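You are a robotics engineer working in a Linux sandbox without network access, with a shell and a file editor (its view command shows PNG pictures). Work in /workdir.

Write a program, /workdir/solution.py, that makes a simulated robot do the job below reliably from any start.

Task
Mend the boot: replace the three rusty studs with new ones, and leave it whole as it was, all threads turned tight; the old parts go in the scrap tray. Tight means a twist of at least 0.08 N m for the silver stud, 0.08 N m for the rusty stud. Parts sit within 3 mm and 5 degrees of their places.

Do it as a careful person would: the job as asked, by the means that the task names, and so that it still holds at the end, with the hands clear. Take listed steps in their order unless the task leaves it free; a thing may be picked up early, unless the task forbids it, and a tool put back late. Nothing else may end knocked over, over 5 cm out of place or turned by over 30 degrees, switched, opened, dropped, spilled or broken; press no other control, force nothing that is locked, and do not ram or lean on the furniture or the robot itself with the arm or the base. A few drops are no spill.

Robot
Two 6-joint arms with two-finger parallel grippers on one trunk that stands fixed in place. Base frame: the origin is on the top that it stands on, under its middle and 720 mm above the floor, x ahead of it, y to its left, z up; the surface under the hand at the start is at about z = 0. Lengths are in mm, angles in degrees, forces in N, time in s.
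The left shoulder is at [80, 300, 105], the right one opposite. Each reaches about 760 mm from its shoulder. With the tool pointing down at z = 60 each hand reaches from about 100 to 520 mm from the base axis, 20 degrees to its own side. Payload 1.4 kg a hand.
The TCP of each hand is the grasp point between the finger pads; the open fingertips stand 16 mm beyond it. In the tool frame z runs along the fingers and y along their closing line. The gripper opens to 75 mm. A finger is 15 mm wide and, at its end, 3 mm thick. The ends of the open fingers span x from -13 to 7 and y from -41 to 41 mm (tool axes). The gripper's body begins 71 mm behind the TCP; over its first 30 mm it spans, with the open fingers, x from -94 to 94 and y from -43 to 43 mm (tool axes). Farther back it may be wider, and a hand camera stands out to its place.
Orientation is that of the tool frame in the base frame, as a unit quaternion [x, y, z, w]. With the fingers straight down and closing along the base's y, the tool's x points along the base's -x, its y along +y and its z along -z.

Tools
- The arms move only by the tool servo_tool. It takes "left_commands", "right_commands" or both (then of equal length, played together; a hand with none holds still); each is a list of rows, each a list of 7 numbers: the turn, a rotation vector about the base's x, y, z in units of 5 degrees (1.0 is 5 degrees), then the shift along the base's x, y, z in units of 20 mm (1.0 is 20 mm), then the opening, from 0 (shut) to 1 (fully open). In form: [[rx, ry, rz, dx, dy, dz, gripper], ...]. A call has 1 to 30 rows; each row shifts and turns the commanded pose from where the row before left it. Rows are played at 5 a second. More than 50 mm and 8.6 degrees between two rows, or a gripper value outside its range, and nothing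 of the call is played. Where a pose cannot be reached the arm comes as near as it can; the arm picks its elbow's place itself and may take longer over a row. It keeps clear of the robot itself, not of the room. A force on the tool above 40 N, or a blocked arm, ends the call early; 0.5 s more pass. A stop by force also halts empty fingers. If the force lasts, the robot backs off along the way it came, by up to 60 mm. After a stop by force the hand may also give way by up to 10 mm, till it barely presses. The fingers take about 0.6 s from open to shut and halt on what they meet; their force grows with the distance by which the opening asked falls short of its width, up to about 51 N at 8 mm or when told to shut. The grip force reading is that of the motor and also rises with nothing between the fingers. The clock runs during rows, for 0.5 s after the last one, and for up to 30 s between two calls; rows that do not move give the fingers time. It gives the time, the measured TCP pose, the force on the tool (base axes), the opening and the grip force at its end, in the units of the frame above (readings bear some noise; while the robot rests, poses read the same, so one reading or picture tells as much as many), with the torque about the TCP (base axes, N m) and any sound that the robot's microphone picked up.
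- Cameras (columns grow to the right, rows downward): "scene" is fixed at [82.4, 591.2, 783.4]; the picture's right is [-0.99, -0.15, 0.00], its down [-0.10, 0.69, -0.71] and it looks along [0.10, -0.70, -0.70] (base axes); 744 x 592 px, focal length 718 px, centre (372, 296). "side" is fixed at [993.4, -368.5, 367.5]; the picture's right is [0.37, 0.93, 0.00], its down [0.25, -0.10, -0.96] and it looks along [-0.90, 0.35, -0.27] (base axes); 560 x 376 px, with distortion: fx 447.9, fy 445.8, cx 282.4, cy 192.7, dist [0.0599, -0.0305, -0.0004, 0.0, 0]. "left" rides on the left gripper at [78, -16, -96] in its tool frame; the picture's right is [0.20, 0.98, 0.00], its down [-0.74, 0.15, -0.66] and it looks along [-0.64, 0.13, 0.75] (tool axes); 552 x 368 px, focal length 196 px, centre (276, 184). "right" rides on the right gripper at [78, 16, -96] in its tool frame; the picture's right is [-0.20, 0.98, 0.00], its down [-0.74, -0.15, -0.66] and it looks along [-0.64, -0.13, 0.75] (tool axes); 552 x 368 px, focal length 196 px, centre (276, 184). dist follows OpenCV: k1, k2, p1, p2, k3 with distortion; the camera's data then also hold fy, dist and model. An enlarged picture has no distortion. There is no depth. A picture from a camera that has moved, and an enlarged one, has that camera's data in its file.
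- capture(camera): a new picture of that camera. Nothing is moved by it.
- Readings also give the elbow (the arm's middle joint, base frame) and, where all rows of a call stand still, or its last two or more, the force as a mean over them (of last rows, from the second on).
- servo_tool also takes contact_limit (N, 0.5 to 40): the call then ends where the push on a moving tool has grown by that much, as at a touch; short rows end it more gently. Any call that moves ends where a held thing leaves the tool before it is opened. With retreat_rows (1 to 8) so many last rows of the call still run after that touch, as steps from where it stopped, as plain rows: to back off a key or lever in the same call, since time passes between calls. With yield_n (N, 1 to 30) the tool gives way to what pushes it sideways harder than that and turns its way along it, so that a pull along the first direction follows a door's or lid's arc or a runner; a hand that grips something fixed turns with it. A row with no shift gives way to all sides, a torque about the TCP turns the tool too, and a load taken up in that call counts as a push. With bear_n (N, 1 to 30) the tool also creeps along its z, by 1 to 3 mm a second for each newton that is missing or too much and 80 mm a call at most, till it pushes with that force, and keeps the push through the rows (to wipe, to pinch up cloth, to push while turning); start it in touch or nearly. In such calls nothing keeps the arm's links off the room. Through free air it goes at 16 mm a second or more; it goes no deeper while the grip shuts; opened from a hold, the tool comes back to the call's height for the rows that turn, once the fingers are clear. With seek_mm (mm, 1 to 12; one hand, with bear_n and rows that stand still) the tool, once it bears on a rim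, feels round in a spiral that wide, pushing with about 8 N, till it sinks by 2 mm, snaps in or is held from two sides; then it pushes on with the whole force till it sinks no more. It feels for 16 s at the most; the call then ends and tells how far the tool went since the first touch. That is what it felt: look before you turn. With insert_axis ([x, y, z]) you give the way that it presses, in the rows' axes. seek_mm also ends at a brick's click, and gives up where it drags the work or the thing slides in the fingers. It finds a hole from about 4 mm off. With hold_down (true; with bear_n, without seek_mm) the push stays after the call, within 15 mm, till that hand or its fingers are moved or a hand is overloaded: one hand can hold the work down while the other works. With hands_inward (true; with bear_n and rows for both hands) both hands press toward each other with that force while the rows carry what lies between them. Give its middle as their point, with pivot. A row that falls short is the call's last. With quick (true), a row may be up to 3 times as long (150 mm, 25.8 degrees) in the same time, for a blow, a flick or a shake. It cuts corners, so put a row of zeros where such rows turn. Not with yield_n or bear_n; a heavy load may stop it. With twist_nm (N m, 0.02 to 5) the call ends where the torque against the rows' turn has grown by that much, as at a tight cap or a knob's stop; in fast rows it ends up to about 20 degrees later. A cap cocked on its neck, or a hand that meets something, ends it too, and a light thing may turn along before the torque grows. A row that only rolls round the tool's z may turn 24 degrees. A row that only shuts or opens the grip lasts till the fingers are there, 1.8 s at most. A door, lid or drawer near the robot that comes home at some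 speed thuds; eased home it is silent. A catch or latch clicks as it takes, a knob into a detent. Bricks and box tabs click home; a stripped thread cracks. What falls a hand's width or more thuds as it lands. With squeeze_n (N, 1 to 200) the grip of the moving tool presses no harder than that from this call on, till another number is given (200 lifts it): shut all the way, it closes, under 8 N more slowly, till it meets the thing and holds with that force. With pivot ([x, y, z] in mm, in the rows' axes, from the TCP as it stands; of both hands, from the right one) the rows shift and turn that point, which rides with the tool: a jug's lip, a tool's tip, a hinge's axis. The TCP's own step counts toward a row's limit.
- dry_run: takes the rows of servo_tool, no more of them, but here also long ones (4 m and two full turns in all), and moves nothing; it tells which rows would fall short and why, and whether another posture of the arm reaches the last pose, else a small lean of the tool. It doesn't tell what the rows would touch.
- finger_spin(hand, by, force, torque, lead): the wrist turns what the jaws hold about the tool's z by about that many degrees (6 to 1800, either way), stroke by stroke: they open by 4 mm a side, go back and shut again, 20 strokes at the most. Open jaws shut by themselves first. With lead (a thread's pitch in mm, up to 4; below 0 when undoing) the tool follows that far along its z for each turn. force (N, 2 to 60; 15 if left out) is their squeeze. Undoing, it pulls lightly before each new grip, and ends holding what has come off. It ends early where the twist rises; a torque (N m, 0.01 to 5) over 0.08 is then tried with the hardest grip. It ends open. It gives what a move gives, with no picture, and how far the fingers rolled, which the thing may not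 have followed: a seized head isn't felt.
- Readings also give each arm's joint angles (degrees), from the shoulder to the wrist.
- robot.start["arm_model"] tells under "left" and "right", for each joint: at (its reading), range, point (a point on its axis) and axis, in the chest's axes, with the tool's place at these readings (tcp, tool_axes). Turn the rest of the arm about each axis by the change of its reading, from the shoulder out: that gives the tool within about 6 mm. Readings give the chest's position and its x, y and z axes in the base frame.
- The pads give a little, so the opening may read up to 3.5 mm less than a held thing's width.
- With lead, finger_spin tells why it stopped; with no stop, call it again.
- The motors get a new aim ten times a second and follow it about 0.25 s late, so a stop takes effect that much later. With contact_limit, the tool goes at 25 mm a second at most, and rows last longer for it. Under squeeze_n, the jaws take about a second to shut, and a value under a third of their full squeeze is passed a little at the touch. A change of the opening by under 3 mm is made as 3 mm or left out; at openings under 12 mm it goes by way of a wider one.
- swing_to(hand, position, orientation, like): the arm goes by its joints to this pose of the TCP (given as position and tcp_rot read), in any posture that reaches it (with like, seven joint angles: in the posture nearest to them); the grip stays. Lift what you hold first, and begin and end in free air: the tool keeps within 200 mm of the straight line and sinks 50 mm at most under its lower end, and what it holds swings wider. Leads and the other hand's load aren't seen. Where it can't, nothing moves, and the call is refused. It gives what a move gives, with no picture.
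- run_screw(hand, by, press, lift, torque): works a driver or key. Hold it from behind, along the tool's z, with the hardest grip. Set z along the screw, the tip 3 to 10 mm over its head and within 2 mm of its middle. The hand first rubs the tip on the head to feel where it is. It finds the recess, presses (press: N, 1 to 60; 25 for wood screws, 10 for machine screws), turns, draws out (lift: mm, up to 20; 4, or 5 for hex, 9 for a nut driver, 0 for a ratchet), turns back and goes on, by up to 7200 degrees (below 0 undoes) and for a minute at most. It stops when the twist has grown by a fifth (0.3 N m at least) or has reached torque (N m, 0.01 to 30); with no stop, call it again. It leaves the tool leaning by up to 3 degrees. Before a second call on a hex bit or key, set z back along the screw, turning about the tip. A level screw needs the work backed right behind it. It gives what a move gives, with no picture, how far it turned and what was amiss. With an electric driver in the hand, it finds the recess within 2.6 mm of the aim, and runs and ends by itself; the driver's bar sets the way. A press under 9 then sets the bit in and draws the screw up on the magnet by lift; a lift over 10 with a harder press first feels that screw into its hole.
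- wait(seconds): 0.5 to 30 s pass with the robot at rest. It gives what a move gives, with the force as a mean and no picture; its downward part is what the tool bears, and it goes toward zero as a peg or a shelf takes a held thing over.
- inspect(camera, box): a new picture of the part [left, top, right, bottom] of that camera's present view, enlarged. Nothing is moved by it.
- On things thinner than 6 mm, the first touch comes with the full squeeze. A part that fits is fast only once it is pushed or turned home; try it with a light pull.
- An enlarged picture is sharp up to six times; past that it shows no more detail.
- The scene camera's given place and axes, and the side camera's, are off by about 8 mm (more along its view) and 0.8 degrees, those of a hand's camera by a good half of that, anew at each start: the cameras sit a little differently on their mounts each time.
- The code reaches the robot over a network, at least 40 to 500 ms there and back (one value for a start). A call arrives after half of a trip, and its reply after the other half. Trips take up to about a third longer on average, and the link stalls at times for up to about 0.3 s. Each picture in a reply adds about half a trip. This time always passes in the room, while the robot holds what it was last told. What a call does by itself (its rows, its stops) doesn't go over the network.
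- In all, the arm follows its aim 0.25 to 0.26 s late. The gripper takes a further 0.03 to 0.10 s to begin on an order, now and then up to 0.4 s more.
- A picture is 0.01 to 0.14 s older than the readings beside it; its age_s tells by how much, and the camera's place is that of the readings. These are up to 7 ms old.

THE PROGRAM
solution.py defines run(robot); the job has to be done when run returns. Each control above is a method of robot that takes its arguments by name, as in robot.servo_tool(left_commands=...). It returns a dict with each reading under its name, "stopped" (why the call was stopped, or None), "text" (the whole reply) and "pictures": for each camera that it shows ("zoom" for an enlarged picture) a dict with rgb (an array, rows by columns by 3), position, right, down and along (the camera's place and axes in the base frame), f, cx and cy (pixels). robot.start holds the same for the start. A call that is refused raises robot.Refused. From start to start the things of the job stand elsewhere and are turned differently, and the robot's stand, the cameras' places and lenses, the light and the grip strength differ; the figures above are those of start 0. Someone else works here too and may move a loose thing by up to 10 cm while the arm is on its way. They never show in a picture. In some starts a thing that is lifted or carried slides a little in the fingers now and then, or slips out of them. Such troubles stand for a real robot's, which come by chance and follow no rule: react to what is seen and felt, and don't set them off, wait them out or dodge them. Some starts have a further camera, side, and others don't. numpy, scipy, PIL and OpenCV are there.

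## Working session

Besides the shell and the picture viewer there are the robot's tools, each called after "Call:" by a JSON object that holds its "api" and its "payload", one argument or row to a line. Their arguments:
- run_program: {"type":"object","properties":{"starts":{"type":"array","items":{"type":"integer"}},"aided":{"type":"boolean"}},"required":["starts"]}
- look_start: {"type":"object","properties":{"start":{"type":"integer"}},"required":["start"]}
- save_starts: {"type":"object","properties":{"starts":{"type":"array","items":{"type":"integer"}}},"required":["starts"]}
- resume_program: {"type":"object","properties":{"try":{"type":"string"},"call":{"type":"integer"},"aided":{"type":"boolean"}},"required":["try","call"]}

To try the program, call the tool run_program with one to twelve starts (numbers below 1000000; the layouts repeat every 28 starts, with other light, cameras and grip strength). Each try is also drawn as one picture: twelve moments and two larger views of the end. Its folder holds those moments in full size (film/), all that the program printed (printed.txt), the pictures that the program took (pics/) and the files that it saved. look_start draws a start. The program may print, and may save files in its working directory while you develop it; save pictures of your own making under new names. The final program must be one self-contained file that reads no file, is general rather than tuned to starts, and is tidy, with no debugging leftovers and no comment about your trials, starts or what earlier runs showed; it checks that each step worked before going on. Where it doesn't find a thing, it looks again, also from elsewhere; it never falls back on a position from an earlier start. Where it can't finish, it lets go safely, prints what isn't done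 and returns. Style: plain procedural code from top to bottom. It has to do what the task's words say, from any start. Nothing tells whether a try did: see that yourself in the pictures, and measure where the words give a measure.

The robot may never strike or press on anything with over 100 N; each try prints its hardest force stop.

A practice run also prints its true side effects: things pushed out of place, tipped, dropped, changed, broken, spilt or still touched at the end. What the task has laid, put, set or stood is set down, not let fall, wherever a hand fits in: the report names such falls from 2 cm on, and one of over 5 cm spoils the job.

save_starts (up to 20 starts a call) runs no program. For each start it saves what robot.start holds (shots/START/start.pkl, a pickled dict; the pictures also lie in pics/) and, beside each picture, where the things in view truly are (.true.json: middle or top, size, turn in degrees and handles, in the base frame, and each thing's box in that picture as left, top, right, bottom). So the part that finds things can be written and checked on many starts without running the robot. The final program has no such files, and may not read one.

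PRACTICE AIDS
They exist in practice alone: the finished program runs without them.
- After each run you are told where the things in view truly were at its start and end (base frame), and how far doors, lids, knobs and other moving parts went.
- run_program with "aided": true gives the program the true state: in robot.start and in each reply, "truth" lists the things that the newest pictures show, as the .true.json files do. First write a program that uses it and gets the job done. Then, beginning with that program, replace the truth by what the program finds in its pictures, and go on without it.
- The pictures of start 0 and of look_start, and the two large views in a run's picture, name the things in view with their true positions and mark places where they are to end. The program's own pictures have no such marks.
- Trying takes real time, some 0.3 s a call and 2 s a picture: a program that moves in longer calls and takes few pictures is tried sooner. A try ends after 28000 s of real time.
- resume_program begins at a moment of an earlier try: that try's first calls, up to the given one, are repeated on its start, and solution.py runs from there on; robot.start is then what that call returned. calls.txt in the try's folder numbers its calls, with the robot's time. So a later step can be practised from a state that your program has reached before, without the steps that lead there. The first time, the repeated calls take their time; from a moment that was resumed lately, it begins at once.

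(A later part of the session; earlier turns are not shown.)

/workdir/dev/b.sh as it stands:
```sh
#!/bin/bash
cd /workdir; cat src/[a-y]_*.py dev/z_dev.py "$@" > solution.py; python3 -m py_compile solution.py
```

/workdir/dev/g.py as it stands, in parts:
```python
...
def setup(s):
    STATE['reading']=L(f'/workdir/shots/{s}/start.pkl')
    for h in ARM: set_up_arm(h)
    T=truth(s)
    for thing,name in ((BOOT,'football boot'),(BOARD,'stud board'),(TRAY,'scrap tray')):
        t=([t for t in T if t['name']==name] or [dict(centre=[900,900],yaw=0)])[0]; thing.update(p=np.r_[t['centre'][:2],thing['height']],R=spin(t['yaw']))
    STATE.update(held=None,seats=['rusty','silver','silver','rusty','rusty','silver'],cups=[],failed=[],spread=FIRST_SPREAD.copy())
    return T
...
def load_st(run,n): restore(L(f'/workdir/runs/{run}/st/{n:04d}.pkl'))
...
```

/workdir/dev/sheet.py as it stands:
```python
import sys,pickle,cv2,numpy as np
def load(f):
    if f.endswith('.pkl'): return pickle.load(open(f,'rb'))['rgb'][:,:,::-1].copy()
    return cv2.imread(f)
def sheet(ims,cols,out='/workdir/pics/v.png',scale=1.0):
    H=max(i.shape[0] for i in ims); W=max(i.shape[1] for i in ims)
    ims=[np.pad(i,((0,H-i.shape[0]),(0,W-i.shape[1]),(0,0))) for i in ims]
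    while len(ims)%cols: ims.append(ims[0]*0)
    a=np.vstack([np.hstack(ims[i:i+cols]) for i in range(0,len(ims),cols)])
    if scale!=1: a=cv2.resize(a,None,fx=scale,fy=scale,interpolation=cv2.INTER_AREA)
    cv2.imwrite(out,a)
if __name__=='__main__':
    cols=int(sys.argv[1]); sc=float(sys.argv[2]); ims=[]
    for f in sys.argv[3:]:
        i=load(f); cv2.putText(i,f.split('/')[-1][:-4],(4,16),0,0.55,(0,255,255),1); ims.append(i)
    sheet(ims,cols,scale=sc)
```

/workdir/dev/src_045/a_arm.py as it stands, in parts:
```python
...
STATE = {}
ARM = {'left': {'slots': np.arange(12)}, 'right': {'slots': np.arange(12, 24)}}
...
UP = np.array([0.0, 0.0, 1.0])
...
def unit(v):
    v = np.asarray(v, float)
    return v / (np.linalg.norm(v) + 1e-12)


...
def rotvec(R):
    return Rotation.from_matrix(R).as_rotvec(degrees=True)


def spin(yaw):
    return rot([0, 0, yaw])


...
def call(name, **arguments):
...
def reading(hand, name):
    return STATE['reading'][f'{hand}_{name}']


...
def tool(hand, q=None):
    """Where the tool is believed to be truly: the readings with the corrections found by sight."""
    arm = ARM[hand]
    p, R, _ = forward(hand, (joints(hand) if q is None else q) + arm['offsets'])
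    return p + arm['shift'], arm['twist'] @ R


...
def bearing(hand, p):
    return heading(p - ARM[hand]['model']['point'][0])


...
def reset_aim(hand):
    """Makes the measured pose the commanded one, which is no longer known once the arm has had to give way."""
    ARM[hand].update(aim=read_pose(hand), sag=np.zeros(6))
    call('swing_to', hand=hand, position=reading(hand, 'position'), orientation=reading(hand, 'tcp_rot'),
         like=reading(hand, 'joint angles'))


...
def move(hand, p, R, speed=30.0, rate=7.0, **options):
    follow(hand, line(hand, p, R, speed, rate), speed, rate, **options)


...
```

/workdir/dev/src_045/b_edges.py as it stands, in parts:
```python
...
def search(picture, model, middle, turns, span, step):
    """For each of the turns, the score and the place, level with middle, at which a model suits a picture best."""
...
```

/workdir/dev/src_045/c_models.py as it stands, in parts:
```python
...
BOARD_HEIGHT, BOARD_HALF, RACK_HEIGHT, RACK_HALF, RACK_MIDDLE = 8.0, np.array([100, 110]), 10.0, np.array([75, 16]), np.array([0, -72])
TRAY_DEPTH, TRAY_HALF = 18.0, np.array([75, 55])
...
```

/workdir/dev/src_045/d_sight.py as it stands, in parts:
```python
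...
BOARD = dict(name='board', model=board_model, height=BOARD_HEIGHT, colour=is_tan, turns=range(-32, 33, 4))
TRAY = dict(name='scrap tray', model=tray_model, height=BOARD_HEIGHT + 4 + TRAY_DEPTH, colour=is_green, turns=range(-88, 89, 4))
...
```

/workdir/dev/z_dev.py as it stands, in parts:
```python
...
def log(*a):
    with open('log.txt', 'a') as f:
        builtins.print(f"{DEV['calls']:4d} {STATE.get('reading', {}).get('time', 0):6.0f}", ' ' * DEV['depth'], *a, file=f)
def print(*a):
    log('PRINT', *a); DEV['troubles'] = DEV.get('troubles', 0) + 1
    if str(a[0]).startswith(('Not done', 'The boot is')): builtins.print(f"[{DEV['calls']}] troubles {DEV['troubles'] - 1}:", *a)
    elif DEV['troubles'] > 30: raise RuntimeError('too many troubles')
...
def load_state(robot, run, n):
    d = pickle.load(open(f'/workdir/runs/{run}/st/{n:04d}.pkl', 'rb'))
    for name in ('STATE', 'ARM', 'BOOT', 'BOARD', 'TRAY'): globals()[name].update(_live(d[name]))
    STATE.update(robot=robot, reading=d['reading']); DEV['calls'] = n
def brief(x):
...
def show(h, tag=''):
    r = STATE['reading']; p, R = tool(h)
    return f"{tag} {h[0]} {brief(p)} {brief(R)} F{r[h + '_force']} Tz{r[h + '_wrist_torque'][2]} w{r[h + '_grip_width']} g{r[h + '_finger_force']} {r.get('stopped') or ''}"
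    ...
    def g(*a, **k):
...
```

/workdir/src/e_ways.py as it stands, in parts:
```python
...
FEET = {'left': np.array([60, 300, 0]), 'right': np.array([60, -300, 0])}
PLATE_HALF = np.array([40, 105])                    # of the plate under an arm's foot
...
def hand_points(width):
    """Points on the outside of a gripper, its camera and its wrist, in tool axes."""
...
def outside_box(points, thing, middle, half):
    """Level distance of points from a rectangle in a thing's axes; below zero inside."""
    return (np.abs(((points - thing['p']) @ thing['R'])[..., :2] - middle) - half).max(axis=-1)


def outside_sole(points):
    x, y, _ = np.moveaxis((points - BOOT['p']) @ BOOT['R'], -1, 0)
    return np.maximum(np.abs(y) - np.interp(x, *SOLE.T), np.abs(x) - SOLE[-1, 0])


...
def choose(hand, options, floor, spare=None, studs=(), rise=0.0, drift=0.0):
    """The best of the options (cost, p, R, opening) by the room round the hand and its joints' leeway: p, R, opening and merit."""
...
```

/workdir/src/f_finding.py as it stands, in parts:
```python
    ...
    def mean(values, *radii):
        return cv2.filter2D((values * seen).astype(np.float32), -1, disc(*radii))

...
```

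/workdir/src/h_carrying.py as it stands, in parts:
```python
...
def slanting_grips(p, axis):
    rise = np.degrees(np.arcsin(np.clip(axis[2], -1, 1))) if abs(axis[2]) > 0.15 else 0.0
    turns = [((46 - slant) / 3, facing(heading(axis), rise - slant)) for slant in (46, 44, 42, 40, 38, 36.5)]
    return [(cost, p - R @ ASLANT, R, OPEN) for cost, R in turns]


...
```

```bash
cd /workdir && ls runs/046_start542/pics | grep png; python dev/sheet.py 2 1 $(ls runs/046_start542/pics/*.png | tail -4) 2>&1 | tail -1
```

```text
000_left.png
000_right.png
000_scene.png
000_side.png
013_scene.png
014_zoom.png
015_side.png
016_right.png
```

View /workdir/pics/v.png

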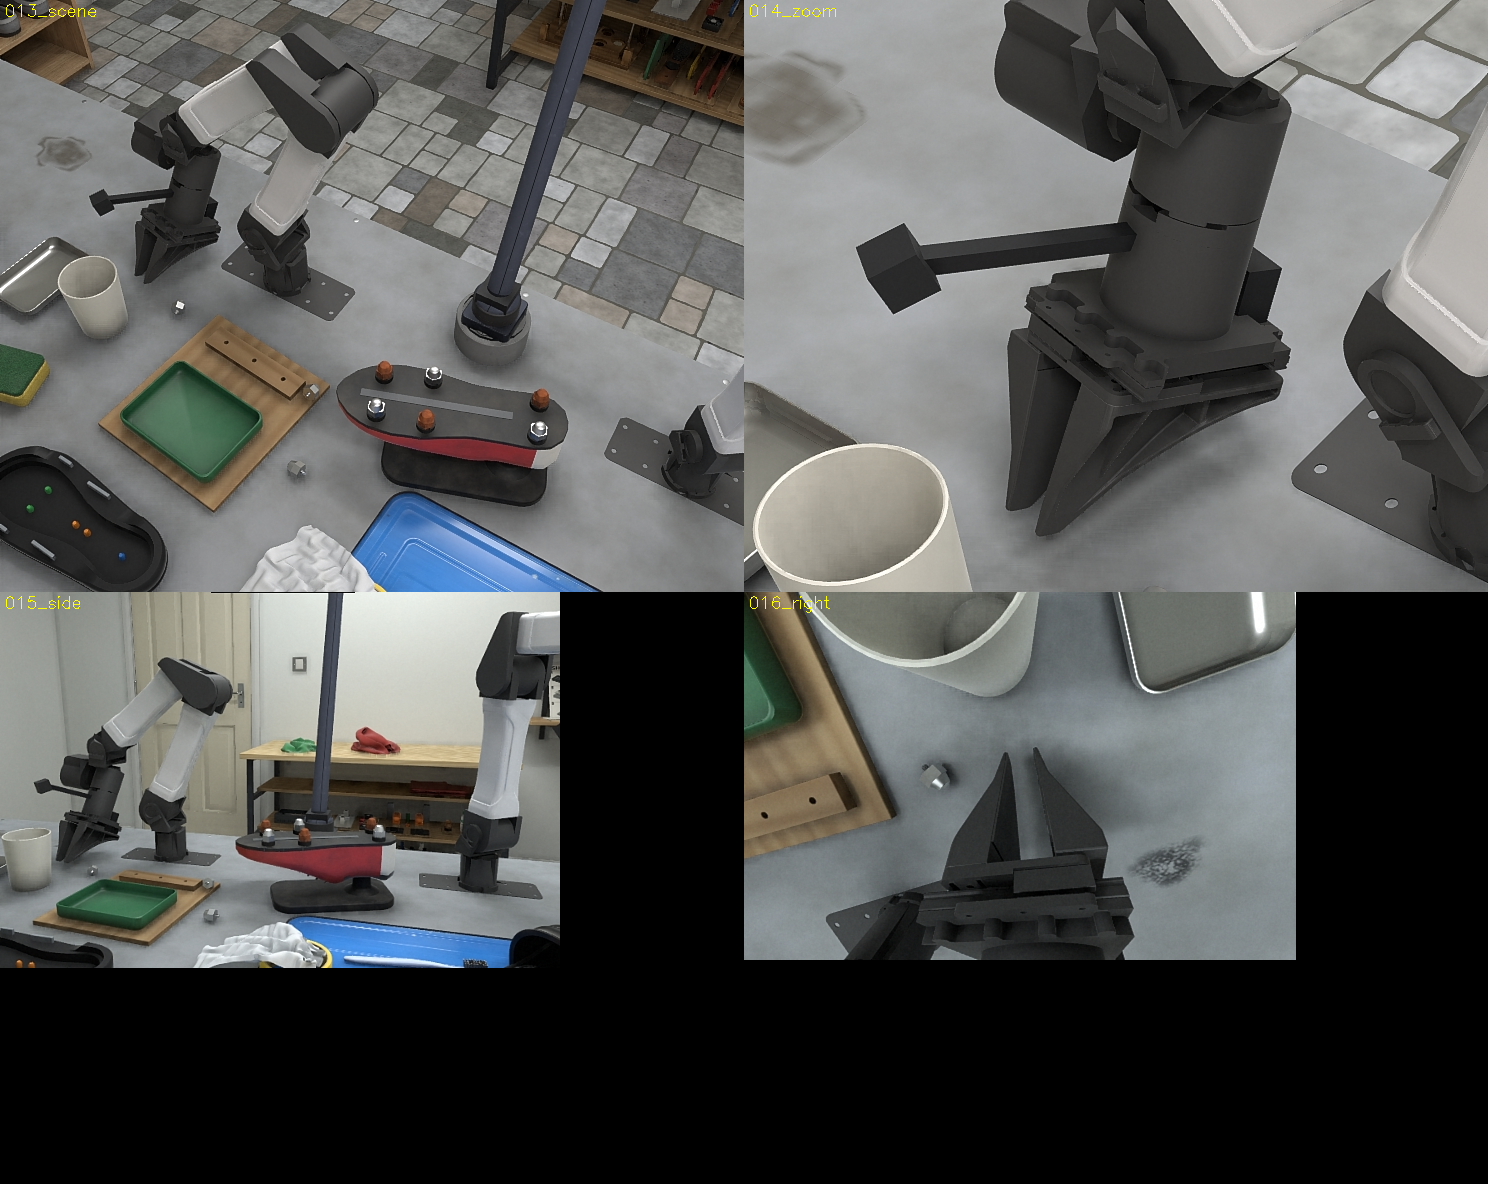

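```bash
cd /workdir && cat > dev/t91.py <<'EOF'
exec(open('/workdir/dev/g.py').read())
for n in (805,853):
    load_st('045_start542',n)
    a=ARM['right']; print(n,a['offsets'],a['shift'],rotvec(a['twist']))
    print({k:v for k,v in STATE['reading'].items() if k.startswith('right') })
    print(STATE['reading'].get('text','')[:900])
    p,R=tool('right'); print(p,R)
    P=p+hand_points(18)@R.T
    d=(np.abs(P-FEET['right'])[:,:2]-PLATE_HALF).max(axis=1)
    i=np.argsort(np.hypot(np.maximum(d,0),P[:,2]))[:3]; print(P[i],d[i])
    print(STATE['cups'])
EOF
python dev/t91.py; grep -n "" runs/045_start542/log.txt | sed -n '/plan_laying.*154/,+12p' | cut -c1-330
```

```text
805 [-0.56  0.89  1.06  4.53  1.39 -2.63] [ 1.81 -1.03  0.02] [ 0.42 -1.8   0.3 ]
{'right_position': [196.6, -160.7, 56.7], 'right_tcp_rot': [0.934, -0.223, 0.278, 0.004], 'right_force': [-0.2, 0.2, -1.5], 'right_wrist_torque': [0.08, -0.04, -0.03], 'right_grip_width': 18.5, 'right_finger_force': 22.7, 'right_joint angles': [84.4, -12.5, 0.0, 143.3, 54.7, 121.8, -67.1], 'right_elbow': [56.0, -337.1, 362.9], "right joints allow a turn about the tool's z of": [210.0, -50.0]}
time: 1441.8
left_position: [250.0, 445.8, 186.3]
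left_tcp_rot: [-0.281, 0.959, 0.013, 0.025]
left_force: [-1.0, 0.1, -0.2]
left_wrist_torque: [0.01, -0.01, -0.01]
left_grip_width: 31.0
left_finger_force: 0.1
left_joint angles: [-36.6, 1.0, 0.0, 89.2, 86.6, 90.4, -3.9]
left_elbow: [80.1, 314.9, 369.0]
right_position: [196.6, -160.7, 56.7]
right_tcp_rot: [0.934, -0.223, 0.278, 0.004]
right_force: [-0.2, 0.2, -1.5]
right_wrist_torque: [0.08, -0.04, -0.03]
right_grip_width: 18.5
right_finger_force: 22.7
right_joint angles: [84.4, -12.5, 0.0, 143.3, 54.7, 121.8, -67.1]
right_elbow: [56.0, -337.1, 362.9]
right joints allow a turn about the tool's z of: [210.0, -50.0]
chest position: [-0.2, 0.1, 105.0]
chest axes: [[1.0, 0.0, 0.0], [0.0, 1.0, 0.0], [0.0, 0.0, 1.0]]
[ 201.18 -182.21   58.14] [[ 0.74 -0.38  0.55]
 [-0.31 -0.92 -0.22]
 [ 0.6  -0.01 -0.8 ]]
[[ 114.54 -177.41   48.15]
 [ 108.95 -175.08   48.02]
 [ 120.13 -179.74   48.28]] [17.59 19.92 20.13]
[array([ 236.83, -474.08,   93.53])]
853 [-0.56  0.89  1.06  4.53  1.39 -2.63] [ 1.81 -1.03  0.02] [ 0.42 -1.8   0.3 ]
{'right_position': [152.0, -492.3, 45.7], 'right_tcp_rot': [0.958, -0.13, 0.248, 0.056], 'right_force': [0.6, 0.2, 0.9], 'right_wrist_torque': [0.08, 0.06, 0.02], 'right_grip_width': 18.5, 'right_finger_force': 22.0, 'right_joint angles': [-98.0, -22.8, 0.0, 151.4, 44.5, 61.3, 99.1], 'right_elbow': [72.1, -218.1, 348.1], "right joints allow a turn about the tool's z of": [10.0, -240.0]}
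time: 1485.2
left_position: [250.0, 445.8, 186.3]
left_tcp_rot: [-0.281, 0.959, 0.013, 0.025]
left_force: [-0.4, -0.2, -0.1]
left_wrist_torque: [0.01, 0.02, 0.03]
left_grip_width: 31.0
left_finger_force: 0.1
left_joint angles: [-36.6, 1.0, 0.0, 89.2, 86.6, 90.4, -3.9]
left_elbow: [80.1, 314.9, 369.0]
right_position: [152.0, -492.3, 45.7]
right_tcp_rot: [0.958, -0.13, 0.248, 0.056]
right_force: [0.6, 0.2, 0.9]
right_wrist_torque: [0.08, 0.06, 0.02]
right_grip_width: 18.5
right_finger_force: 22.0
right_joint angles: [-98.0, -22.8, 0.0, 151.4, 44.5, 61.3, 99.1]
right_elbow: [72.1, -218.1, 348.1]
right joints allow a turn about the tool's z of: [10.0, -240.0]
chest position: [-0.2, 0.1, 105.0]
chest axes: [[1.0, 0.0, 0.0], [0.0, 1.0, 0.0], [0.0, 0.0, 1.0]]
stops so far: 1, the hardest at 44 N
stopped in row 5 (right hand): the force on the tool passed its limit at 44 N (the readings are from
[ 152.75 -469.74   34.58] [[ 0.84 -0.24  0.48]
 [-0.24 -0.97 -0.07]
 [ 0.48 -0.06 -0.87]]
[[  85.69 -423.16   37.03]
 [  79.84 -421.74   37.72]
 [  91.54 -424.58   36.34]] [18.16 16.74 19.58]
[array([ 237.38, -473.78,   93.5 ])]
796: 849   1449    plan_laying(list12, list9) = ([154.0,-471.7,16.9], <y-192 z[0.48,-0.1,-0.87]>)  cpu2
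797: 850   1479    go_over(right, [154.0,-471.7,51.9], <y-192 z[0.48,-0.1,-0.87]>) = None -> r [152.7,-470.5,52.2] <y-193 z[0.48,-0.1,-0.87]> F[-1.3, -1.0, 0.7] Tz0.0 w18.5 g22.8  
798: 850   1479    > set_down([154.0,-471.7,16.9], <y-192 z[0.48,-0.1,-0.87]>)
799: 851   1481     move(right, [154.0,-471.7,24.9], <y-192 z[0.48,-0.1,-0.87]>) = None -> r [154.4,-470.7,35.2] <y-193 z[0.48,-0.09,-0.87]> F[-4.6, 2.2, 19.0] Tz0.2 w18.5 g22.8  
800: 852   1483     move(right, [154.0,-471.7,19.9], <y-192 z[0.48,-0.1,-0.87]>) = None -> r [153.4,-468.6,32.8] <y-193 z[0.48,-0.07,-0.87]> F[-6.0, 1.6, 35.5] Tz0.3 w18.5 g22.7  
801: 853   1485     STOP stopped in row 5 (right hand): the force on the tool passed its limit at 44 N (the readings are from after the stop) (hand on the robot's body); the c
802: 853   1485  PRINT put_in: stopped in row 5 (right hand): the force on the tool passed its limit at 44 N (the readings are from after the stop) (hand on the robot's body); the commanded pose is now the measured one
803: 853   1485  > put_in(4)
804: 853   1485   plan_standing(4) = None  
805: 853   1485   > lay_down()
806: 854   1491    go_over(right, [197.9,-324.3,181.0], <y-10 z[0.0,0.0,-1.0]>) = None -> r [201.3,-324.6,170.1] <y-9 z[0.02,-0.0,-1.0]> F[0.1, -0.2, -1.3] Tz-0.02 w18.5 g22.3  
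807: 855   1491    spot(board, pic) = True [266.9,-254.5,8.0] 
808: 855   1491    spot(scrap tray, pic) = True [315.0,-257.8,30.0] 
```

```bash
cd /workdir && cat > dev/e26.py <<'EOF'


def main(robot):
    load_state(robot, '045_start542', 805); STATE['reading'] = robot.start; STATE['failed'] = []
    builtins.print(show('right'), reading('right', 'joint angles'), reading('right', 'position'), reading('right', 'wrist_torque'))
    p = tool('right')[0]
    r = call('capture', camera='scene'); pic = r['pictures']['scene']
    d = p + [-60, 0, 50] - np.array(pic['position']); u = [pic['cx'] + pic['f'] * (d @ pic['right']) / (d @ pic['along']), pic['cy'] + pic['f'] * (d @ pic['down']) / (d @ pic['along'])]
    call('inspect', camera='scene', box=[int(max(0, u[0] - 110)), int(max(0, u[1] - 90)), int(u[0] + 110), int(u[1] + 90)])
    try:
        call('inspect', camera='side', box=[10, 130, 250, 300])
    except Trouble: pass
    r = call('capture', camera='right')
    builtins.print([(t['name'], t.get('centre')) for t in r.get('truth', [])])
EOF
dev/b.sh dev/e26.py
```

```text
(no output)
```

Call:
{"api": "resume_program", "payload": {
  "try": "045_start542",
  "call": 851,
  "aided": true
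}}

```text
start 542: the program ran to its end; ended at 1484 s after 4 calls; force stops 0; side effects: boot stud3 is still touched; picture: runs/047_start542/film.png
truly, at the start (base frame, mm): football boot middle [194.0, 32.0, 57.0], turned -69.0 degrees; silver stud middle [190.0, -395.0, 9.0], turned -66.0 degrees; silver stud middle [179.0, 132.0, 120.0], turned -69.0 degrees; silver stud middle [175.0, -2.0, 120.0], turned -69.0 degrees; silver stud middle [213.0, -152.0, 17.0], turned -88.0 degrees; silver stud middle [310.0, -107.0, 9.0], turned -2.0 degrees; silver stud middle [247.0, -35.0, 120.0], turned -69.0 degrees; rusty stud middle [139.0, 116.0, 120.0], turned -69.0 degrees; rusty stud middle [231.0, 20.0, 120.0], turned -69.0 degrees; rusty stud middle [199.0, -53.0, 120.0], turned -69.0 degrees; scrap tray top [327.0, -253.0, 12.0], turned -95.0 degrees; black right sandal middle [366.0, 360.0, 40.0], turned 136.0 degrees; scrap tray middle [327.0, -253.0, 19.0], turned -95.0 degrees; pale blue toothbrush middle [365.0, 191.0, 7.0], turned 95.0 degrees; black sandal sole middle [503.0, -286.0, 15.0], turned -91.0 degrees; stud board middle [288.0, -250.0, 9.0], turned -95.0 degrees
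truly, at the end (base frame, mm): football boot middle [194.0, 32.0, 57.0], turned -69.0 degrees; silver stud middle [231.0, 20.0, 120.0], turned -109.0 degrees; silver stud middle [180.0, 132.0, 120.0], turned -69.0 degrees; silver stud middle [174.0, -1.0, 120.0], turned -69.0 degrees; silver stud middle [177.0, -466.0, 25.0], turned -102.0 degrees; silver stud middle [139.0, 117.0, 120.0], turned -58.0 degrees; silver stud middle [247.0, -35.0, 120.0], turned -69.0 degrees; rusty stud middle [334.0, -252.0, 24.0], turned 10.0 degrees; rusty stud middle [311.0, -291.0, 24.0], turned 130.0 degrees; rusty stud middle [297.0, -213.0, 21.0], turned 22.0 degrees; scrap tray top [328.0, -254.0, 12.0], turned -95.0 degrees; cream brush cup middle [260.0, -470.0, 48.0], turned -90.0 degrees; steel dish for used swabs middle [250.0, -600.0, 9.0], turned -2.0 degrees; black right sandal middle [366.0, 360.0, 40.0], turned 136.0 degrees; sponge middle [400.0, -510.0, 16.0]; stud board middle [289.0, -250.0, 9.0], turned -95.0 degrees
truly, parts that move: steel pump dish slides from 0 (shut) to 6 (open) mm: -0 at the start, -0 to -0 on the way, -0 at the end
 r [154.5,-470.6,35.2] <y-193 z[0.48,-0.09,-0.87]> F[-3.8, 2.0, 19.4] Tz0.22 w18.5 g22.5  [-97.8, -23.7, 0.0, 152.1, 43.2, 60.9, 98.1] [153.9, -492.9, 46.8] [1.32, 1.84, 0.22]
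[('football boot', [194.0, 32.0, 57.0]), ('silver stud', [231.0, 20.0, 120.0]), ('silver stud', [180.0, 132.0, 120.0]), ('silver stud', [174.0, -1.0, 120.0]), ('silver stud', [177.0, -466.0, 25.0]), ('silver stud', [139.0, 117.0, 120.0]), ('silver stud', [247.0, -35.0, 120.0]), ('rusty stud', [334.0, -252.0, 24.0]), ('rusty stud', [311.0, -291.0, 24.0]), ('rusty stud', [297.0, -213.0, 21.0]), ('scrap tray', None), ('cream brush cup', [260.0, -470.0, 48.0]), ('steel dish for used swabs', [250.0, -600.0, 9.0]), ('black right sandal', [366.0, 360.0, 40.0]), ('sponge', [400.0, -510.0, 16.0]), ('stud board', [289.0, -250.0, 9.0])]
```

```bash
cd /workdir; ls runs/047_start542/pics | grep png | tail -5; python dev/sheet.py 2 1 $(ls runs/047_start542/pics/*.png | tail -4) 2>&1 | tail -1
```

```text
916_scene.png
917_zoom.png
918_zoom.png
919_right.png
```

View /workdir/pics/v.png

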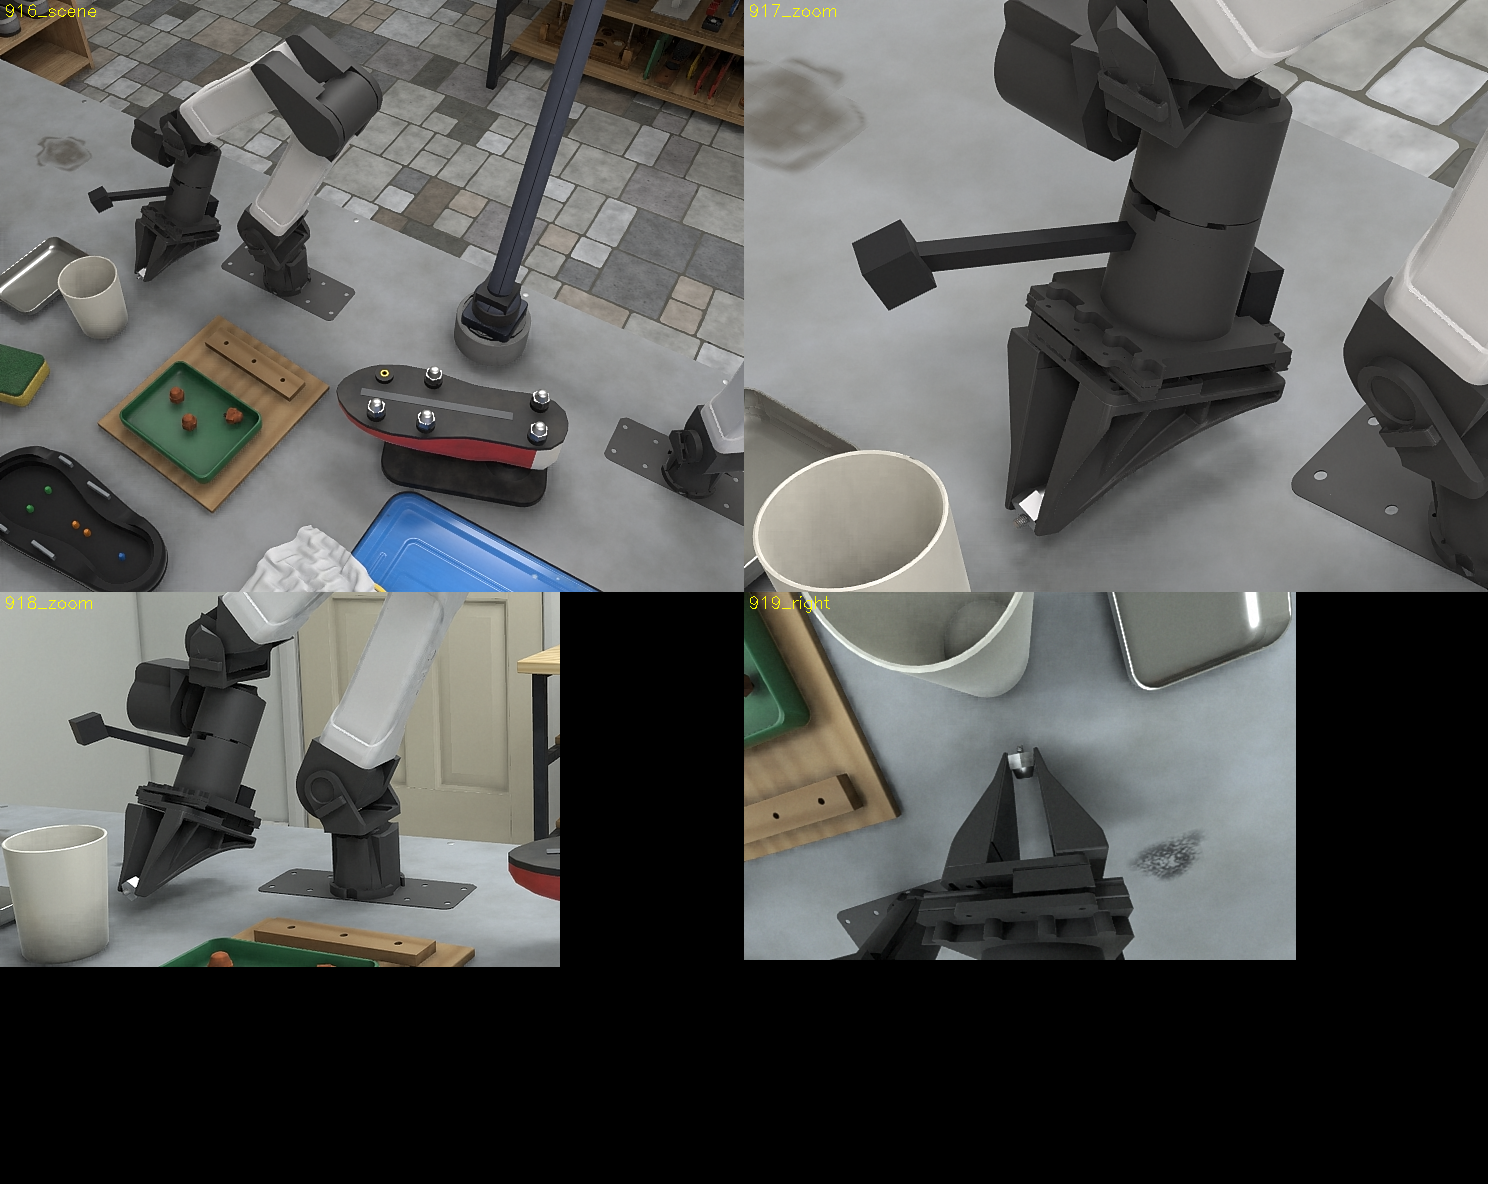

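```bash
cd /workdir && cat > dev/e27.py <<'EOF'


def main(robot):
    load_state(robot, '045_start542', 805); STATE['reading'] = robot.start; STATE['failed'] = []
    ARM['right'].update(opening=0.0); reset_aim('right')
    p0, R = tool('right')
    for dx, dy in ((0, 0), (0, -4), (0, -8), (0, -14), (0, 6), (0, 14), (15, 0), (30, 0), (45, 0), (30, 14), (-15, 0)):
        try:
            move('right', np.r_[tool('right')[0][:2], 75], R)
            p = np.r_[p0[:2] + [dx, dy], 0]
            move('right', p + 75 * UP, R)
            try:
                move('right', p + 20 * UP, R, speed=3, free=False, contact_limit=5)
            except Trouble as t: pass
            r = call('capture', camera='right')
            true = [t['centre'] for t in r.get('truth', []) if t['name'] == 'silver stud' and t['centre'][1] < -400]
            builtins.print((dx, dy), brief(tool('right')[0]), reading('right', 'force'), reading('right', 'wrist_torque'), true, (STATE['reading'].get('stopped') or '')[:110])
        except Trouble as t: builtins.print((dx, dy), t)
    move('right', np.r_[tool('right')[0][:2], 75], R)
EOF
dev/b.sh dev/e27.py
```

```text
(no output)
```

Call:
{"api": "resume_program", "payload": {
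  "try": "045_start542",
  "call": 851,
  "aided": true
}}

```text
start 542: the program ran to its end; ended at 1569 s after 46 calls; force stops 0; side effects: boot stud3 is still touched; picture: runs/048_start542/film.png
truly, at the start (base frame, mm): football boot middle [194.0, 32.0, 57.0], turned -69.0 degrees; silver stud middle [190.0, -395.0, 9.0], turned -66.0 degrees; silver stud middle [179.0, 132.0, 120.0], turned -69.0 degrees; silver stud middle [175.0, -2.0, 120.0], turned -69.0 degrees; silver stud middle [213.0, -152.0, 17.0], turned -88.0 degrees; silver stud middle [310.0, -107.0, 9.0], turned -2.0 degrees; silver stud middle [247.0, -35.0, 120.0], turned -69.0 degrees; rusty stud middle [139.0, 116.0, 120.0], turned -69.0 degrees; rusty stud middle [231.0, 20.0, 120.0], turned -69.0 degrees; rusty stud middle [199.0, -53.0, 120.0], turned -69.0 degrees; scrap tray top [327.0, -253.0, 12.0], turned -95.0 degrees; black right sandal middle [366.0, 360.0, 40.0], turned 136.0 degrees; scrap tray middle [327.0, -253.0, 19.0], turned -95.0 degrees; pale blue toothbrush middle [365.0, 191.0, 7.0], turned 95.0 degrees; black sandal sole middle [503.0, -286.0, 15.0], turned -91.0 degrees; stud board middle [288.0, -250.0, 9.0], turned -95.0 degrees
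truly, at the end (base frame, mm): football boot middle [194.0, 32.0, 57.0], turned -69.0 degrees; silver stud middle [231.0, 20.0, 120.0], turned -109.0 degrees; silver stud middle [180.0, 132.0, 120.0], turned -69.0 degrees; silver stud middle [174.0, -1.0, 120.0], turned -69.0 degrees; silver stud middle [161.0, -468.0, 64.0], turned -101.0 degrees; silver stud middle [139.0, 117.0, 120.0], turned -58.0 degrees; silver stud middle [247.0, -35.0, 120.0], turned -69.0 degrees; rusty stud middle [334.0, -252.0, 24.0], turned 10.0 degrees; rusty stud middle [311.0, -291.0, 24.0], turned 130.0 degrees; rusty stud middle [297.0, -213.0, 21.0], turned 22.0 degrees; scrap tray top [328.0, -254.0, 12.0], turned -95.0 degrees; cream brush cup middle [268.0, -470.0, 48.0], turned -92.0 degrees; steel dish for used swabs middle [250.0, -600.0, 9.0], turned -2.0 degrees; black right sandal middle [366.0, 360.0, 40.0], turned 136.0 degrees; sponge middle [400.0, -510.0, 16.0]; stud board middle [289.0, -250.0, 9.0], turned -95.0 degrees
(0, 0) [153.0,-470.5,35.3] [-0.2, -0.7, 0.1] [0.02, 0.03, 0.01] [[175.0, -465.0, 24.0]] stopped in row 14 (right hand): the force on the tool changed by as much as was asked (hand on the robot's bod
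(0, -4) [152.0,-476.7,22.0] [0.1, 0.1, 0.3] [0.04, 0.02, -0.07] [[175.0, -471.0, 11.0]] 
(0, -8) [152.6,-479.4,20.3] [-0.8, -0.2, 0.5] [0.02, -0.01, 0.01] [[175.0, -474.0, 9.0]] stopped in row 20 (right hand): the force on the tool changed by as much as was asked; the commanded pose now 
(0, -14) [154.5,-485.9,20.9] [-1.4, -0.1, 1.0] [0.01, -0.03, -0.01] [[177.0, -480.0, 10.0]] 
(0, 6) [153.9,-467.2,53.3] [0.4, -0.2, -0.1] [-0.06, 0.01, 0.06] [[176.0, -461.0, 42.0]] stopped in row 10 (right hand): the force on the tool changed by as much as was asked (hand on the robot's bod
(0, 14) [153.3,-457.0,53.5] [1.0, 0.8, 2.8] [0.07, 0.33, -0.13] [[176.0, -450.0, 42.0]] stopped in row 9 (right hand): the force on the tool changed by as much as was asked (hand on the robot's body
(15, 0) [168.6,-474.4,22.1] [-0.1, 1.5, 0.7] [0.06, 0.0, -0.01] [[192.0, -469.0, 12.0]] 
(30, 0) [181.7,-472.5,19.0] [-0.5, 2.6, 3.7] [0.05, 0.01, -0.01] [[206.0, -467.0, 9.0]] 
(45, 0) [197.5,-471.2,18.2] [0.5, 0.4, 1.4] [-0.05, 0.06, 0.16] [[222.0, -465.0, 9.0]] 
(30, 14) [186.3,-456.5,20.6] [-0.8, -0.9, 1.1] [-0.01, 0.0, 0.06] [[209.0, -451.0, 11.0]] 
(-15, 0) [139.0,-472.4,35.9] [-1.1, 0.3, 0.5] [0.03, 0.03, 0.0] [[161.0, -467.0, 24.0]] stopped in row 15 (right hand): the force on the tool changed by as much as was asked (hand on the robot's bod
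```

```bash
cd /workdir && cat > dev/t92.py <<'EOF'
exec(open('/workdir/dev/g.py').read())
import os
def pose(m):
    p=np.array([float(v) for v in m[0].split(',')]); z=unit([float(v) for v in m[2].split(',')]); y=spin(float(m[1])+90)[:,0]
    y=unit(y-UP*(y@z)/z[2]); return p,np.c_[np.cross(y,z),y,z]
rows=[]
for f in sorted(glob.glob('/workdir/runs/0[2-4]*_start*/log.txt')):
    run=f.split('/')[-2]
    if int(run[:3]) in (41,43,46,47,48) or int(run[:3])<25: continue
    last=None
    for l in open(f):
        m=re.search(r'-> ([rl]) \[([^\]]*)\] <y(-?\d+) z\[([^\]]*)\]> F\[([^\]]*)\] Tz\S+ w([\d.]+)',l)
        if not m: continue
        p,R=pose(m.groups()[1:4])
        if p[2]>110: continue
        P=p+hand_points(round(float(m[6])))@R.T; P=P[P[:,2]<67]
        if not len(P): continue
        e=np.abs(P-FEET['right' if m[1]=='r' else 'left'])[:,:2]-PLATE_HALF; d=e.max(axis=1); i=d.argmin()
        if d[i]<25:
            F=np.linalg.norm([float(v) for v in m[5].split(',')]); n=int(l.split()[0])
            if last and n-last[1]<12: last[1]=n; last[2]=min(last[2],d[i]); last[3]=max(last[3],F)
            else: last=[run,n,d[i],F,P[i].round(),p.round()]; rows.append(last)
print(len(glob.glob('/workdir/runs/0[2-4]*_start*/log.txt')),len(rows))
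for r in sorted(rows,key=lambda r:r[2])[:45]: print(r[0],r[1],'gap %.0f F %.0f'%(r[2],r[3]),r[4],r[5])
print(np.histogram([r[2] for r in rows],[-50,0,5,10,15,20,25])[0])
EOF
python dev/t92.py
```

```text
151 198
029_start234 543 gap -18 F 2 [  94. -203.   66.] [ 189. -222.   78.]
045_start514 427 gap -17 F 2 [  81. -212.   59.] [ 195. -223.   60.]
044_start486 379 gap -16 F 3 [  84. -196.   67.] [ 189. -216.   79.]
044_start486 1925 gap -15 F 2 [  74. -203.   66.] [ 194. -182.   75.]
029_start234 388 gap -14 F 2 [  86. -173.   67.] [ 187. -219.   79.]
045_start542 394 gap -14 F 3 [  92. -204.   64.] [ 193. -221.   76.]
025_start66 337 gap -13 F 6 [  90. -392.   66.] [ 173. -395.   42.]
044_start486 442 gap -13 F 3 [  87. -388.   65.] [ 180. -316.   77.]
025_start66 671 gap -11 F 2 [  95. -197.   54.] [ 193. -218.   76.]
045_start570 378 gap -11 F 3 [  93. -204.   65.] [ 189. -220.   77.]
040_start467 401 gap -10 F 7 [ 108. -414.   50.] [ 195. -386.   59.]
025_start66 491 gap -10 F 2 [  98. -199.   55.] [ 191. -219.   74.]
029_start243 407 gap -9 F 5 [ 109. -415.   65.] [ 192. -391.   75.]
045_start514 440 gap -9 F 2 [  90. -204.   66.] [ 186. -217.   78.]
045_start570 581 gap -9 F 3 [  95. -392.   65.] [ 184. -320.   77.]
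040_start467 437 gap -8 F 2 [  91. -397.   64.] [ 190. -354.   76.]
045_start542 585 gap -8 F 2 [  94. -389.   57.] [ 190. -312.   59.]
045_start514 626 gap -8 F 3 [  96. -383.   61.] [ 194. -308.   62.]
027_start76 509 gap -6 F 3 [ 102. -189.   45.] [ 193. -200.   56.]
040_start461 655 gap -6 F 13 [ 106. -367.   54.] [ 214. -307.   58.]
025_start79 581 gap -5 F 13 [ 103. -412.   46.] [ 124. -418.   51.]
025_start79 363 gap -4 F 7 [ 111. -407.   66.] [ 124. -419.   56.]
044_start486 1466 gap -4 F 36 [  52. -407.   66.] [ 154. -472.   52.]
033_start299 534 gap -4 F 2 [  96. -400.   62.] [ 192. -387.   75.]
045_start514 834 gap -4 F 2 [ 116. -406.   67.] [ 182. -317.   76.]
035_start419 204 gap -4 F 2 [  93. -406.   66.] [ 203. -431.   58.]
045_start542 852 gap -4 F 36 [  50. -403.   66.] [ 153. -470.   52.]
025_start79 405 gap -3 F 8 [ 117. -210.   64.] [ 197. -196.   23.]
025_start62 528 gap -3 F 9 [ 112. -408.   66.] [ 167. -390.   54.]
027_start70 569 gap -1 F 10 [ 106. -408.   63.] [ 208. -357.   55.]
029_start243 546 gap -1 F 9 [ 109. -380.   56.] [ 204. -301.   57.]
029_start243 686 gap -1 F 2 [  50. -410.   56.] [ 156. -474.   56.]
035_start411 129 gap -0 F 2 [  90. -405.   67.] [ 186. -393.   78.]
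044_start495 1040 gap -0 F 3 [  44. -408.   52.] [ 150. -473.   56.]
045_start514 1058 gap 0 F 2 [  91. -191.   66.] [ 201. -188.   57.]
027_start76 369 gap 0 F 3 [ 106. -411.   45.] [ 187. -419.   55.]
029_start233 681 gap 1 F 8 [ 123. -389.   66.] [ 242. -371.   53.]
025_start68 461 gap 1 F 8 [ 106. -412.   39.] [ 122. -417.   51.]
044_start486 1415 gap 1 F 2 [  86. -187.   64.] [ 201. -187.   58.]
029_start243 449 gap 2 F 8 [ 107. -411.   66.] [ 194. -356.   75.]
040_start467 480 gap 2 F 3 [  43. -410.   52.] [ 149. -474.   56.]
044_start486 1975 gap 2 F 6 [  83. -186.   65.] [ 196. -183.   44.]
025_start58 344 gap 2 F 2 [ 120. -222.   56.] [ 240. -240.   75.]
045_start542 923 gap 2 F 5 [ 111. -182.   64.] [ 193. -182.   66.]
029_start234 703 gap 3 F 2 [ 111. -185.   62.] [ 202. -189.   75.]
[34 23 28 32 49 32]
```

```bash
cd /workdir && cat > dev/t93.py <<'EOF'
import glob,re,numpy as np
np.set_printoptions(precision=0,suppress=True,linewidth=200)
out=[]
for f in sorted(glob.glob('/workdir/runs/0[2-4]*_start*/log.txt')):
    run=f.split('/')[-2]
    if int(run[:3])<27: continue
    E=[]
    for l in open(f):
        m=re.search(r'measure_held.* world \(\[([^\]]*)\].*TRUE \w+ \[([^\]]*)\]',l)
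        if m:
            a,b=(np.array([float(v) for v in g.split(',')]) for g in m.groups())
            if a[2]<80 and np.hypot(a[0]-60,a[1]+300)<230: E.append(b-a)
    if E: out.append((run,np.mean(E,0),np.std(E,0),len(E)))
print(' | '.join(f'{r[4:].replace("start","")} {m}' for r,m,s,n in out))
M=np.array([o[1] for o in out]); print(M.mean(0),M.std(0),np.mean([o[2] for o in out],0),len(M))
EOF
python dev/t93.py
```

```text
69 [-9. -6. -1.] | 70 [ 3. -0. -0.] | 71 [ 2.  1. -0.] | 72 [1. 0. 0.] | 73 [-4.  7.  1.] | 74 [2. 0. 0.] | 75 [ 5. -3. -1.] | 76 [ 4.  4. -0.] | 77 [-0. -7. -1.] | 84 [8. 3. 1.] | 85 [-15.  -6.   2.] | 89 [ 8. -2.  1.] | 100 [-0. -2.  0.] | 101 [-4.  4.  0.] | 104 [ 8.  2. -1.] | 107 [15.  5. -1.] | 109 [-0.  0. -0.] | 117 [11. -2. -1.] | 78 [-4. -2. -1.] | 80 [1. 1. 1.] | 82 [-6. -1. -0.] | 83 [6. 2. 2.] | 87 [-1. -3.  0.] | 95 [-7. -1.  3.] | 257 [ 5. -2. -3.] | 395 [-4. -1. -2.] | 397 [10. -6. -2.] | 398 [6. 4. 1.] | 401 [14.  3. -1.] | 404 [12.  2. -3.] | 411 [ 6.  0. -0.] | 415 [16.  0. -0.] | 419 [7. 1. 1.] | 423 [-0.  1.  8.] | 426 [5. 4. 1.] | 429 [18.  2.  1.] | 430 [28.  4.  2.] | 461 [-4. -5. -1.] | 462 [3. 2. 2.] | 466 [ 2. -1.  0.] | 467 [ 6. -3.  0.] | 467 [ 6. -2.  1.] | 486 [21.  7. -1.] | 489 [-6. -3. -0.] | 490 [1. 3. 1.] | 491 [ 3. -1. -0.] | 493 [-2.  5.  2.] | 494 [ 2. -1. -1.] | 495 [ 6. -3.  2.] | 461 [-6. -0. -1.] | 486 [21.  8. -1.] | 489 [-9. -3. -1.] | 490 [ 4.  3. -1.] | 493 [-3.  4.  1.] | 495 [ 3. -5. -0.]
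[4. 0. 0.] [8. 3. 2.] [2. 2. 1.] 55
```

```bash
cd /workdir && cat > dev/t94.py <<'EOF'
exec(open('/workdir/dev/g.py').read())
from multiprocessing import Pool
old_room=room
def make(half,top,w):
    def r(hand,p,R,width,floor,spare=None,studs=()):
        points=p+hand_points(width)@R.T; z=points[:,2]-0.045*np.maximum(np.linalg.norm(points-p-16*R[:,2],axis=1)-25,0)
        b=(np.abs(points-FEET['right'])[:,:2]-half).max(axis=1)
        return min(old_room(hand,p,R,width,floor,spare,studs), np.maximum(b,2*(z-top)).min()/w)
    return r
def job(s):
    global room
    T=setup(s); STATE['cups']=[np.r_[t['centre'][:2],95.] for t in T if 'cup' in t['name']]
    places = [FEET['right'] + spin(yaw) @ [distance, 0, 0] for distance in (160, 180, 200, 225) for yaw in range(-60, 41, 20)]
    places = [p for p in places if outside_box(p, BOARD, 0, BOARD_HALF) > 25 and outside_sole(p) > 72]
    places += [BOARD['p'] + BOARD['R'] @ np.r_[RACK_MIDDLE + [x, 0], RACK_HEIGHT] for x in (-62, -25, 25, 62)]
    places=[p for p in places if outside_box(p, TRAY, 0, TRAY_HALF) > 45]
    out=[];away=np.arange(84,277,12);txt=''
    for room in (old_room, make(np.array([38,102]),66,2.5)):
        M=[]
        for place in places:
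            grips=[choose('right', slanting_grips(place + 8.5 * UP, spin(yaw)[:, 0]), place[2], rise=20) for yaw in bearing('right',place)+away]
            M.append([g[3] if g else -6 for g in grips])
            if s in (10,19) and max(M[-1])>-6: txt+=f"\n    {place.round()} "+''.join('.' if v==-6 else '-' if v<0 else str(min(9,int(v))) for v in M[-1])
        M=np.array(M); out.append(f'best {M.max():.1f} n>0 {(M>0).sum()} places {(M.max(1)>1).sum()}'); txt+='\n'*(s in (10,19))
    return f'{s} '+' -> '.join(out)+txt
with Pool(8) as P:
    for r in P.map(job,range(28)): print(r)
EOF
python dev/t94.py
```

```text
0 best 8.0 n>0 40 places 9 -> best 8.0 n>0 36 places 8
1 best 8.0 n>0 18 places 6 -> best 7.3 n>0 15 places 5
2 best 8.0 n>0 38 places 9 -> best 8.0 n>0 33 places 8
3 best 7.3 n>0 84 places 21 -> best 7.3 n>0 71 places 21
4 best 7.3 n>0 32 places 9 -> best 7.3 n>0 27 places 8
5 best 8.0 n>0 88 places 22 -> best 8.0 n>0 78 places 22
6 best 8.0 n>0 92 places 21 -> best 8.0 n>0 78 places 21
7 best 8.0 n>0 52 places 13 -> best 8.0 n>0 47 places 13
8 best 8.0 n>0 40 places 11 -> best 7.3 n>0 35 places 10
9 best 7.7 n>0 65 places 19 -> best 7.7 n>0 53 places 19
10 best 6.7 n>0 35 places 11 -> best 6.5 n>0 22 places 10
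    [ 150. -456.    0.] .............2...
    [ 198. -416.    0.] .............2...
    [ 160. -473.    0.] ...450......44...
    [ 213. -429.    0.] ............24...
    [ 173. -495.    0.] ....54.....45....
    [ 232. -445.    0.] ...........45....
    [ 271. -377.    0.] ...........45....
    [ 222. -182.   18.] ...663.....06....
    [ 218. -219.   18.] ...24-.....-35...
    [ 214. -269.   18.] ....2.......2340.
    [ 211. -305.   18.] ....1.......124-.

    [ 150. -456.    0.] .............1...
    [ 198. -416.    0.] .............-...
    [ 160. -473.    0.] ...450.......4...
    [ 213. -429.    0.] .............3...
    [ 173. -495.    0.] ....54......5....
    [ 232. -445.    0.] ............3....
    [ 271. -377.    0.] ...........45....
    [ 222. -182.   18.] ...5.......06....
    [ 218. -219.   18.] ...-.......-35...
    [ 214. -269.   18.] ............1340.
    [ 211. -305.   18.] .............-4-.

11 best 8.0 n>0 57 places 17 -> best 8.0 n>0 44 places 17
12 best 7.8 n>0 76 places 20 -> best 7.8 n>0 63 places 20
13 best 5.3 n>0 15 places 5 -> best 5.3 n>0 12 places 5
14 best 7.3 n>0 76 places 20 -> best 7.3 n>0 67 places 20
15 best 7.3 n>0 32 places 9 -> best 7.3 n>0 27 places 8
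16 best 8.0 n>0 37 places 10 -> best 8.0 n>0 33 places 10
17 best 8.0 n>0 29 places 8 -> best 8.0 n>0 25 places 7
18 best 5.3 n>0 15 places 7 -> best 5.3 n>0 10 places 6
19 best 5.3 n>0 22 places 7 -> best 5.3 n>0 14 places 7
    [ 150. -456.    0.] .............2...
    [ 160. -473.    0.] ............44...
    [ 173. -495.    0.] ...........45....
    [ 207. -263.   18.] ............-34..
    [ 206. -300.   18.] .--.........023-.
    [ 206. -350.   18.] ..430.......134-.
    [ 205. -387.   18.] ...51.......3541.

    [ 150. -456.    0.] .............1...
    [ 160. -473.    0.] .............4...
    [ 173. -495.    0.] ............5....
    [ 207. -263.   18.] ............-34..
    [ 206. -300.   18.] .--..........-3-.
    [ 206. -350.   18.] ..430.........0-.
    [ 205. -387.   18.] ...51.........11.

20 best 7.3 n>0 44 places 11 -> best 7.3 n>0 39 places 10
21 best 7.3 n>0 49 places 15 -> best 7.3 n>0 42 places 15
22 best 7.1 n>0 47 places 12 -> best 7.1 n>0 36 places 11
23 best 7.3 n>0 35 places 10 -> best 7.3 n>0 30 places 9
24 best 8.0 n>0 37 places 9 -> best 8.0 n>0 33 places 8
25 best 5.3 n>0 54 places 15 -> best 5.3 n>0 45 places 15
26 best 5.3 n>0 46 places 12 -> best 5.3 n>0 37 places 11
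27 best 8.0 n>0 48 places 10 -> best 8.0 n>0 43 places 9
```

```bash
cd /workdir && grep -h STOP runs/048_start542/log.txt | head -3; grep -n "force\|contact" src/*.py
```

```text
 809   1489  STOP stopped in row 14 (right hand): the force on the tool changed by as much as was asked (hand on the robot's body); the commanded pose now lies on the r
 817   1506  STOP stopped in row 20 (right hand): the force on the tool changed by as much as was asked; the commanded pose now lies on the row's line, as far along as 
 825   1520  STOP stopped in row 10 (right hand): the force on the tool changed by as much as was asked (hand on the robot's body); the commanded pose now lies on the r
src/g_turning.py:134:    """Turns the stud on in small steps until it forces the jaws apart, which takes about 0.25 N m. Tells whether it did."""
```

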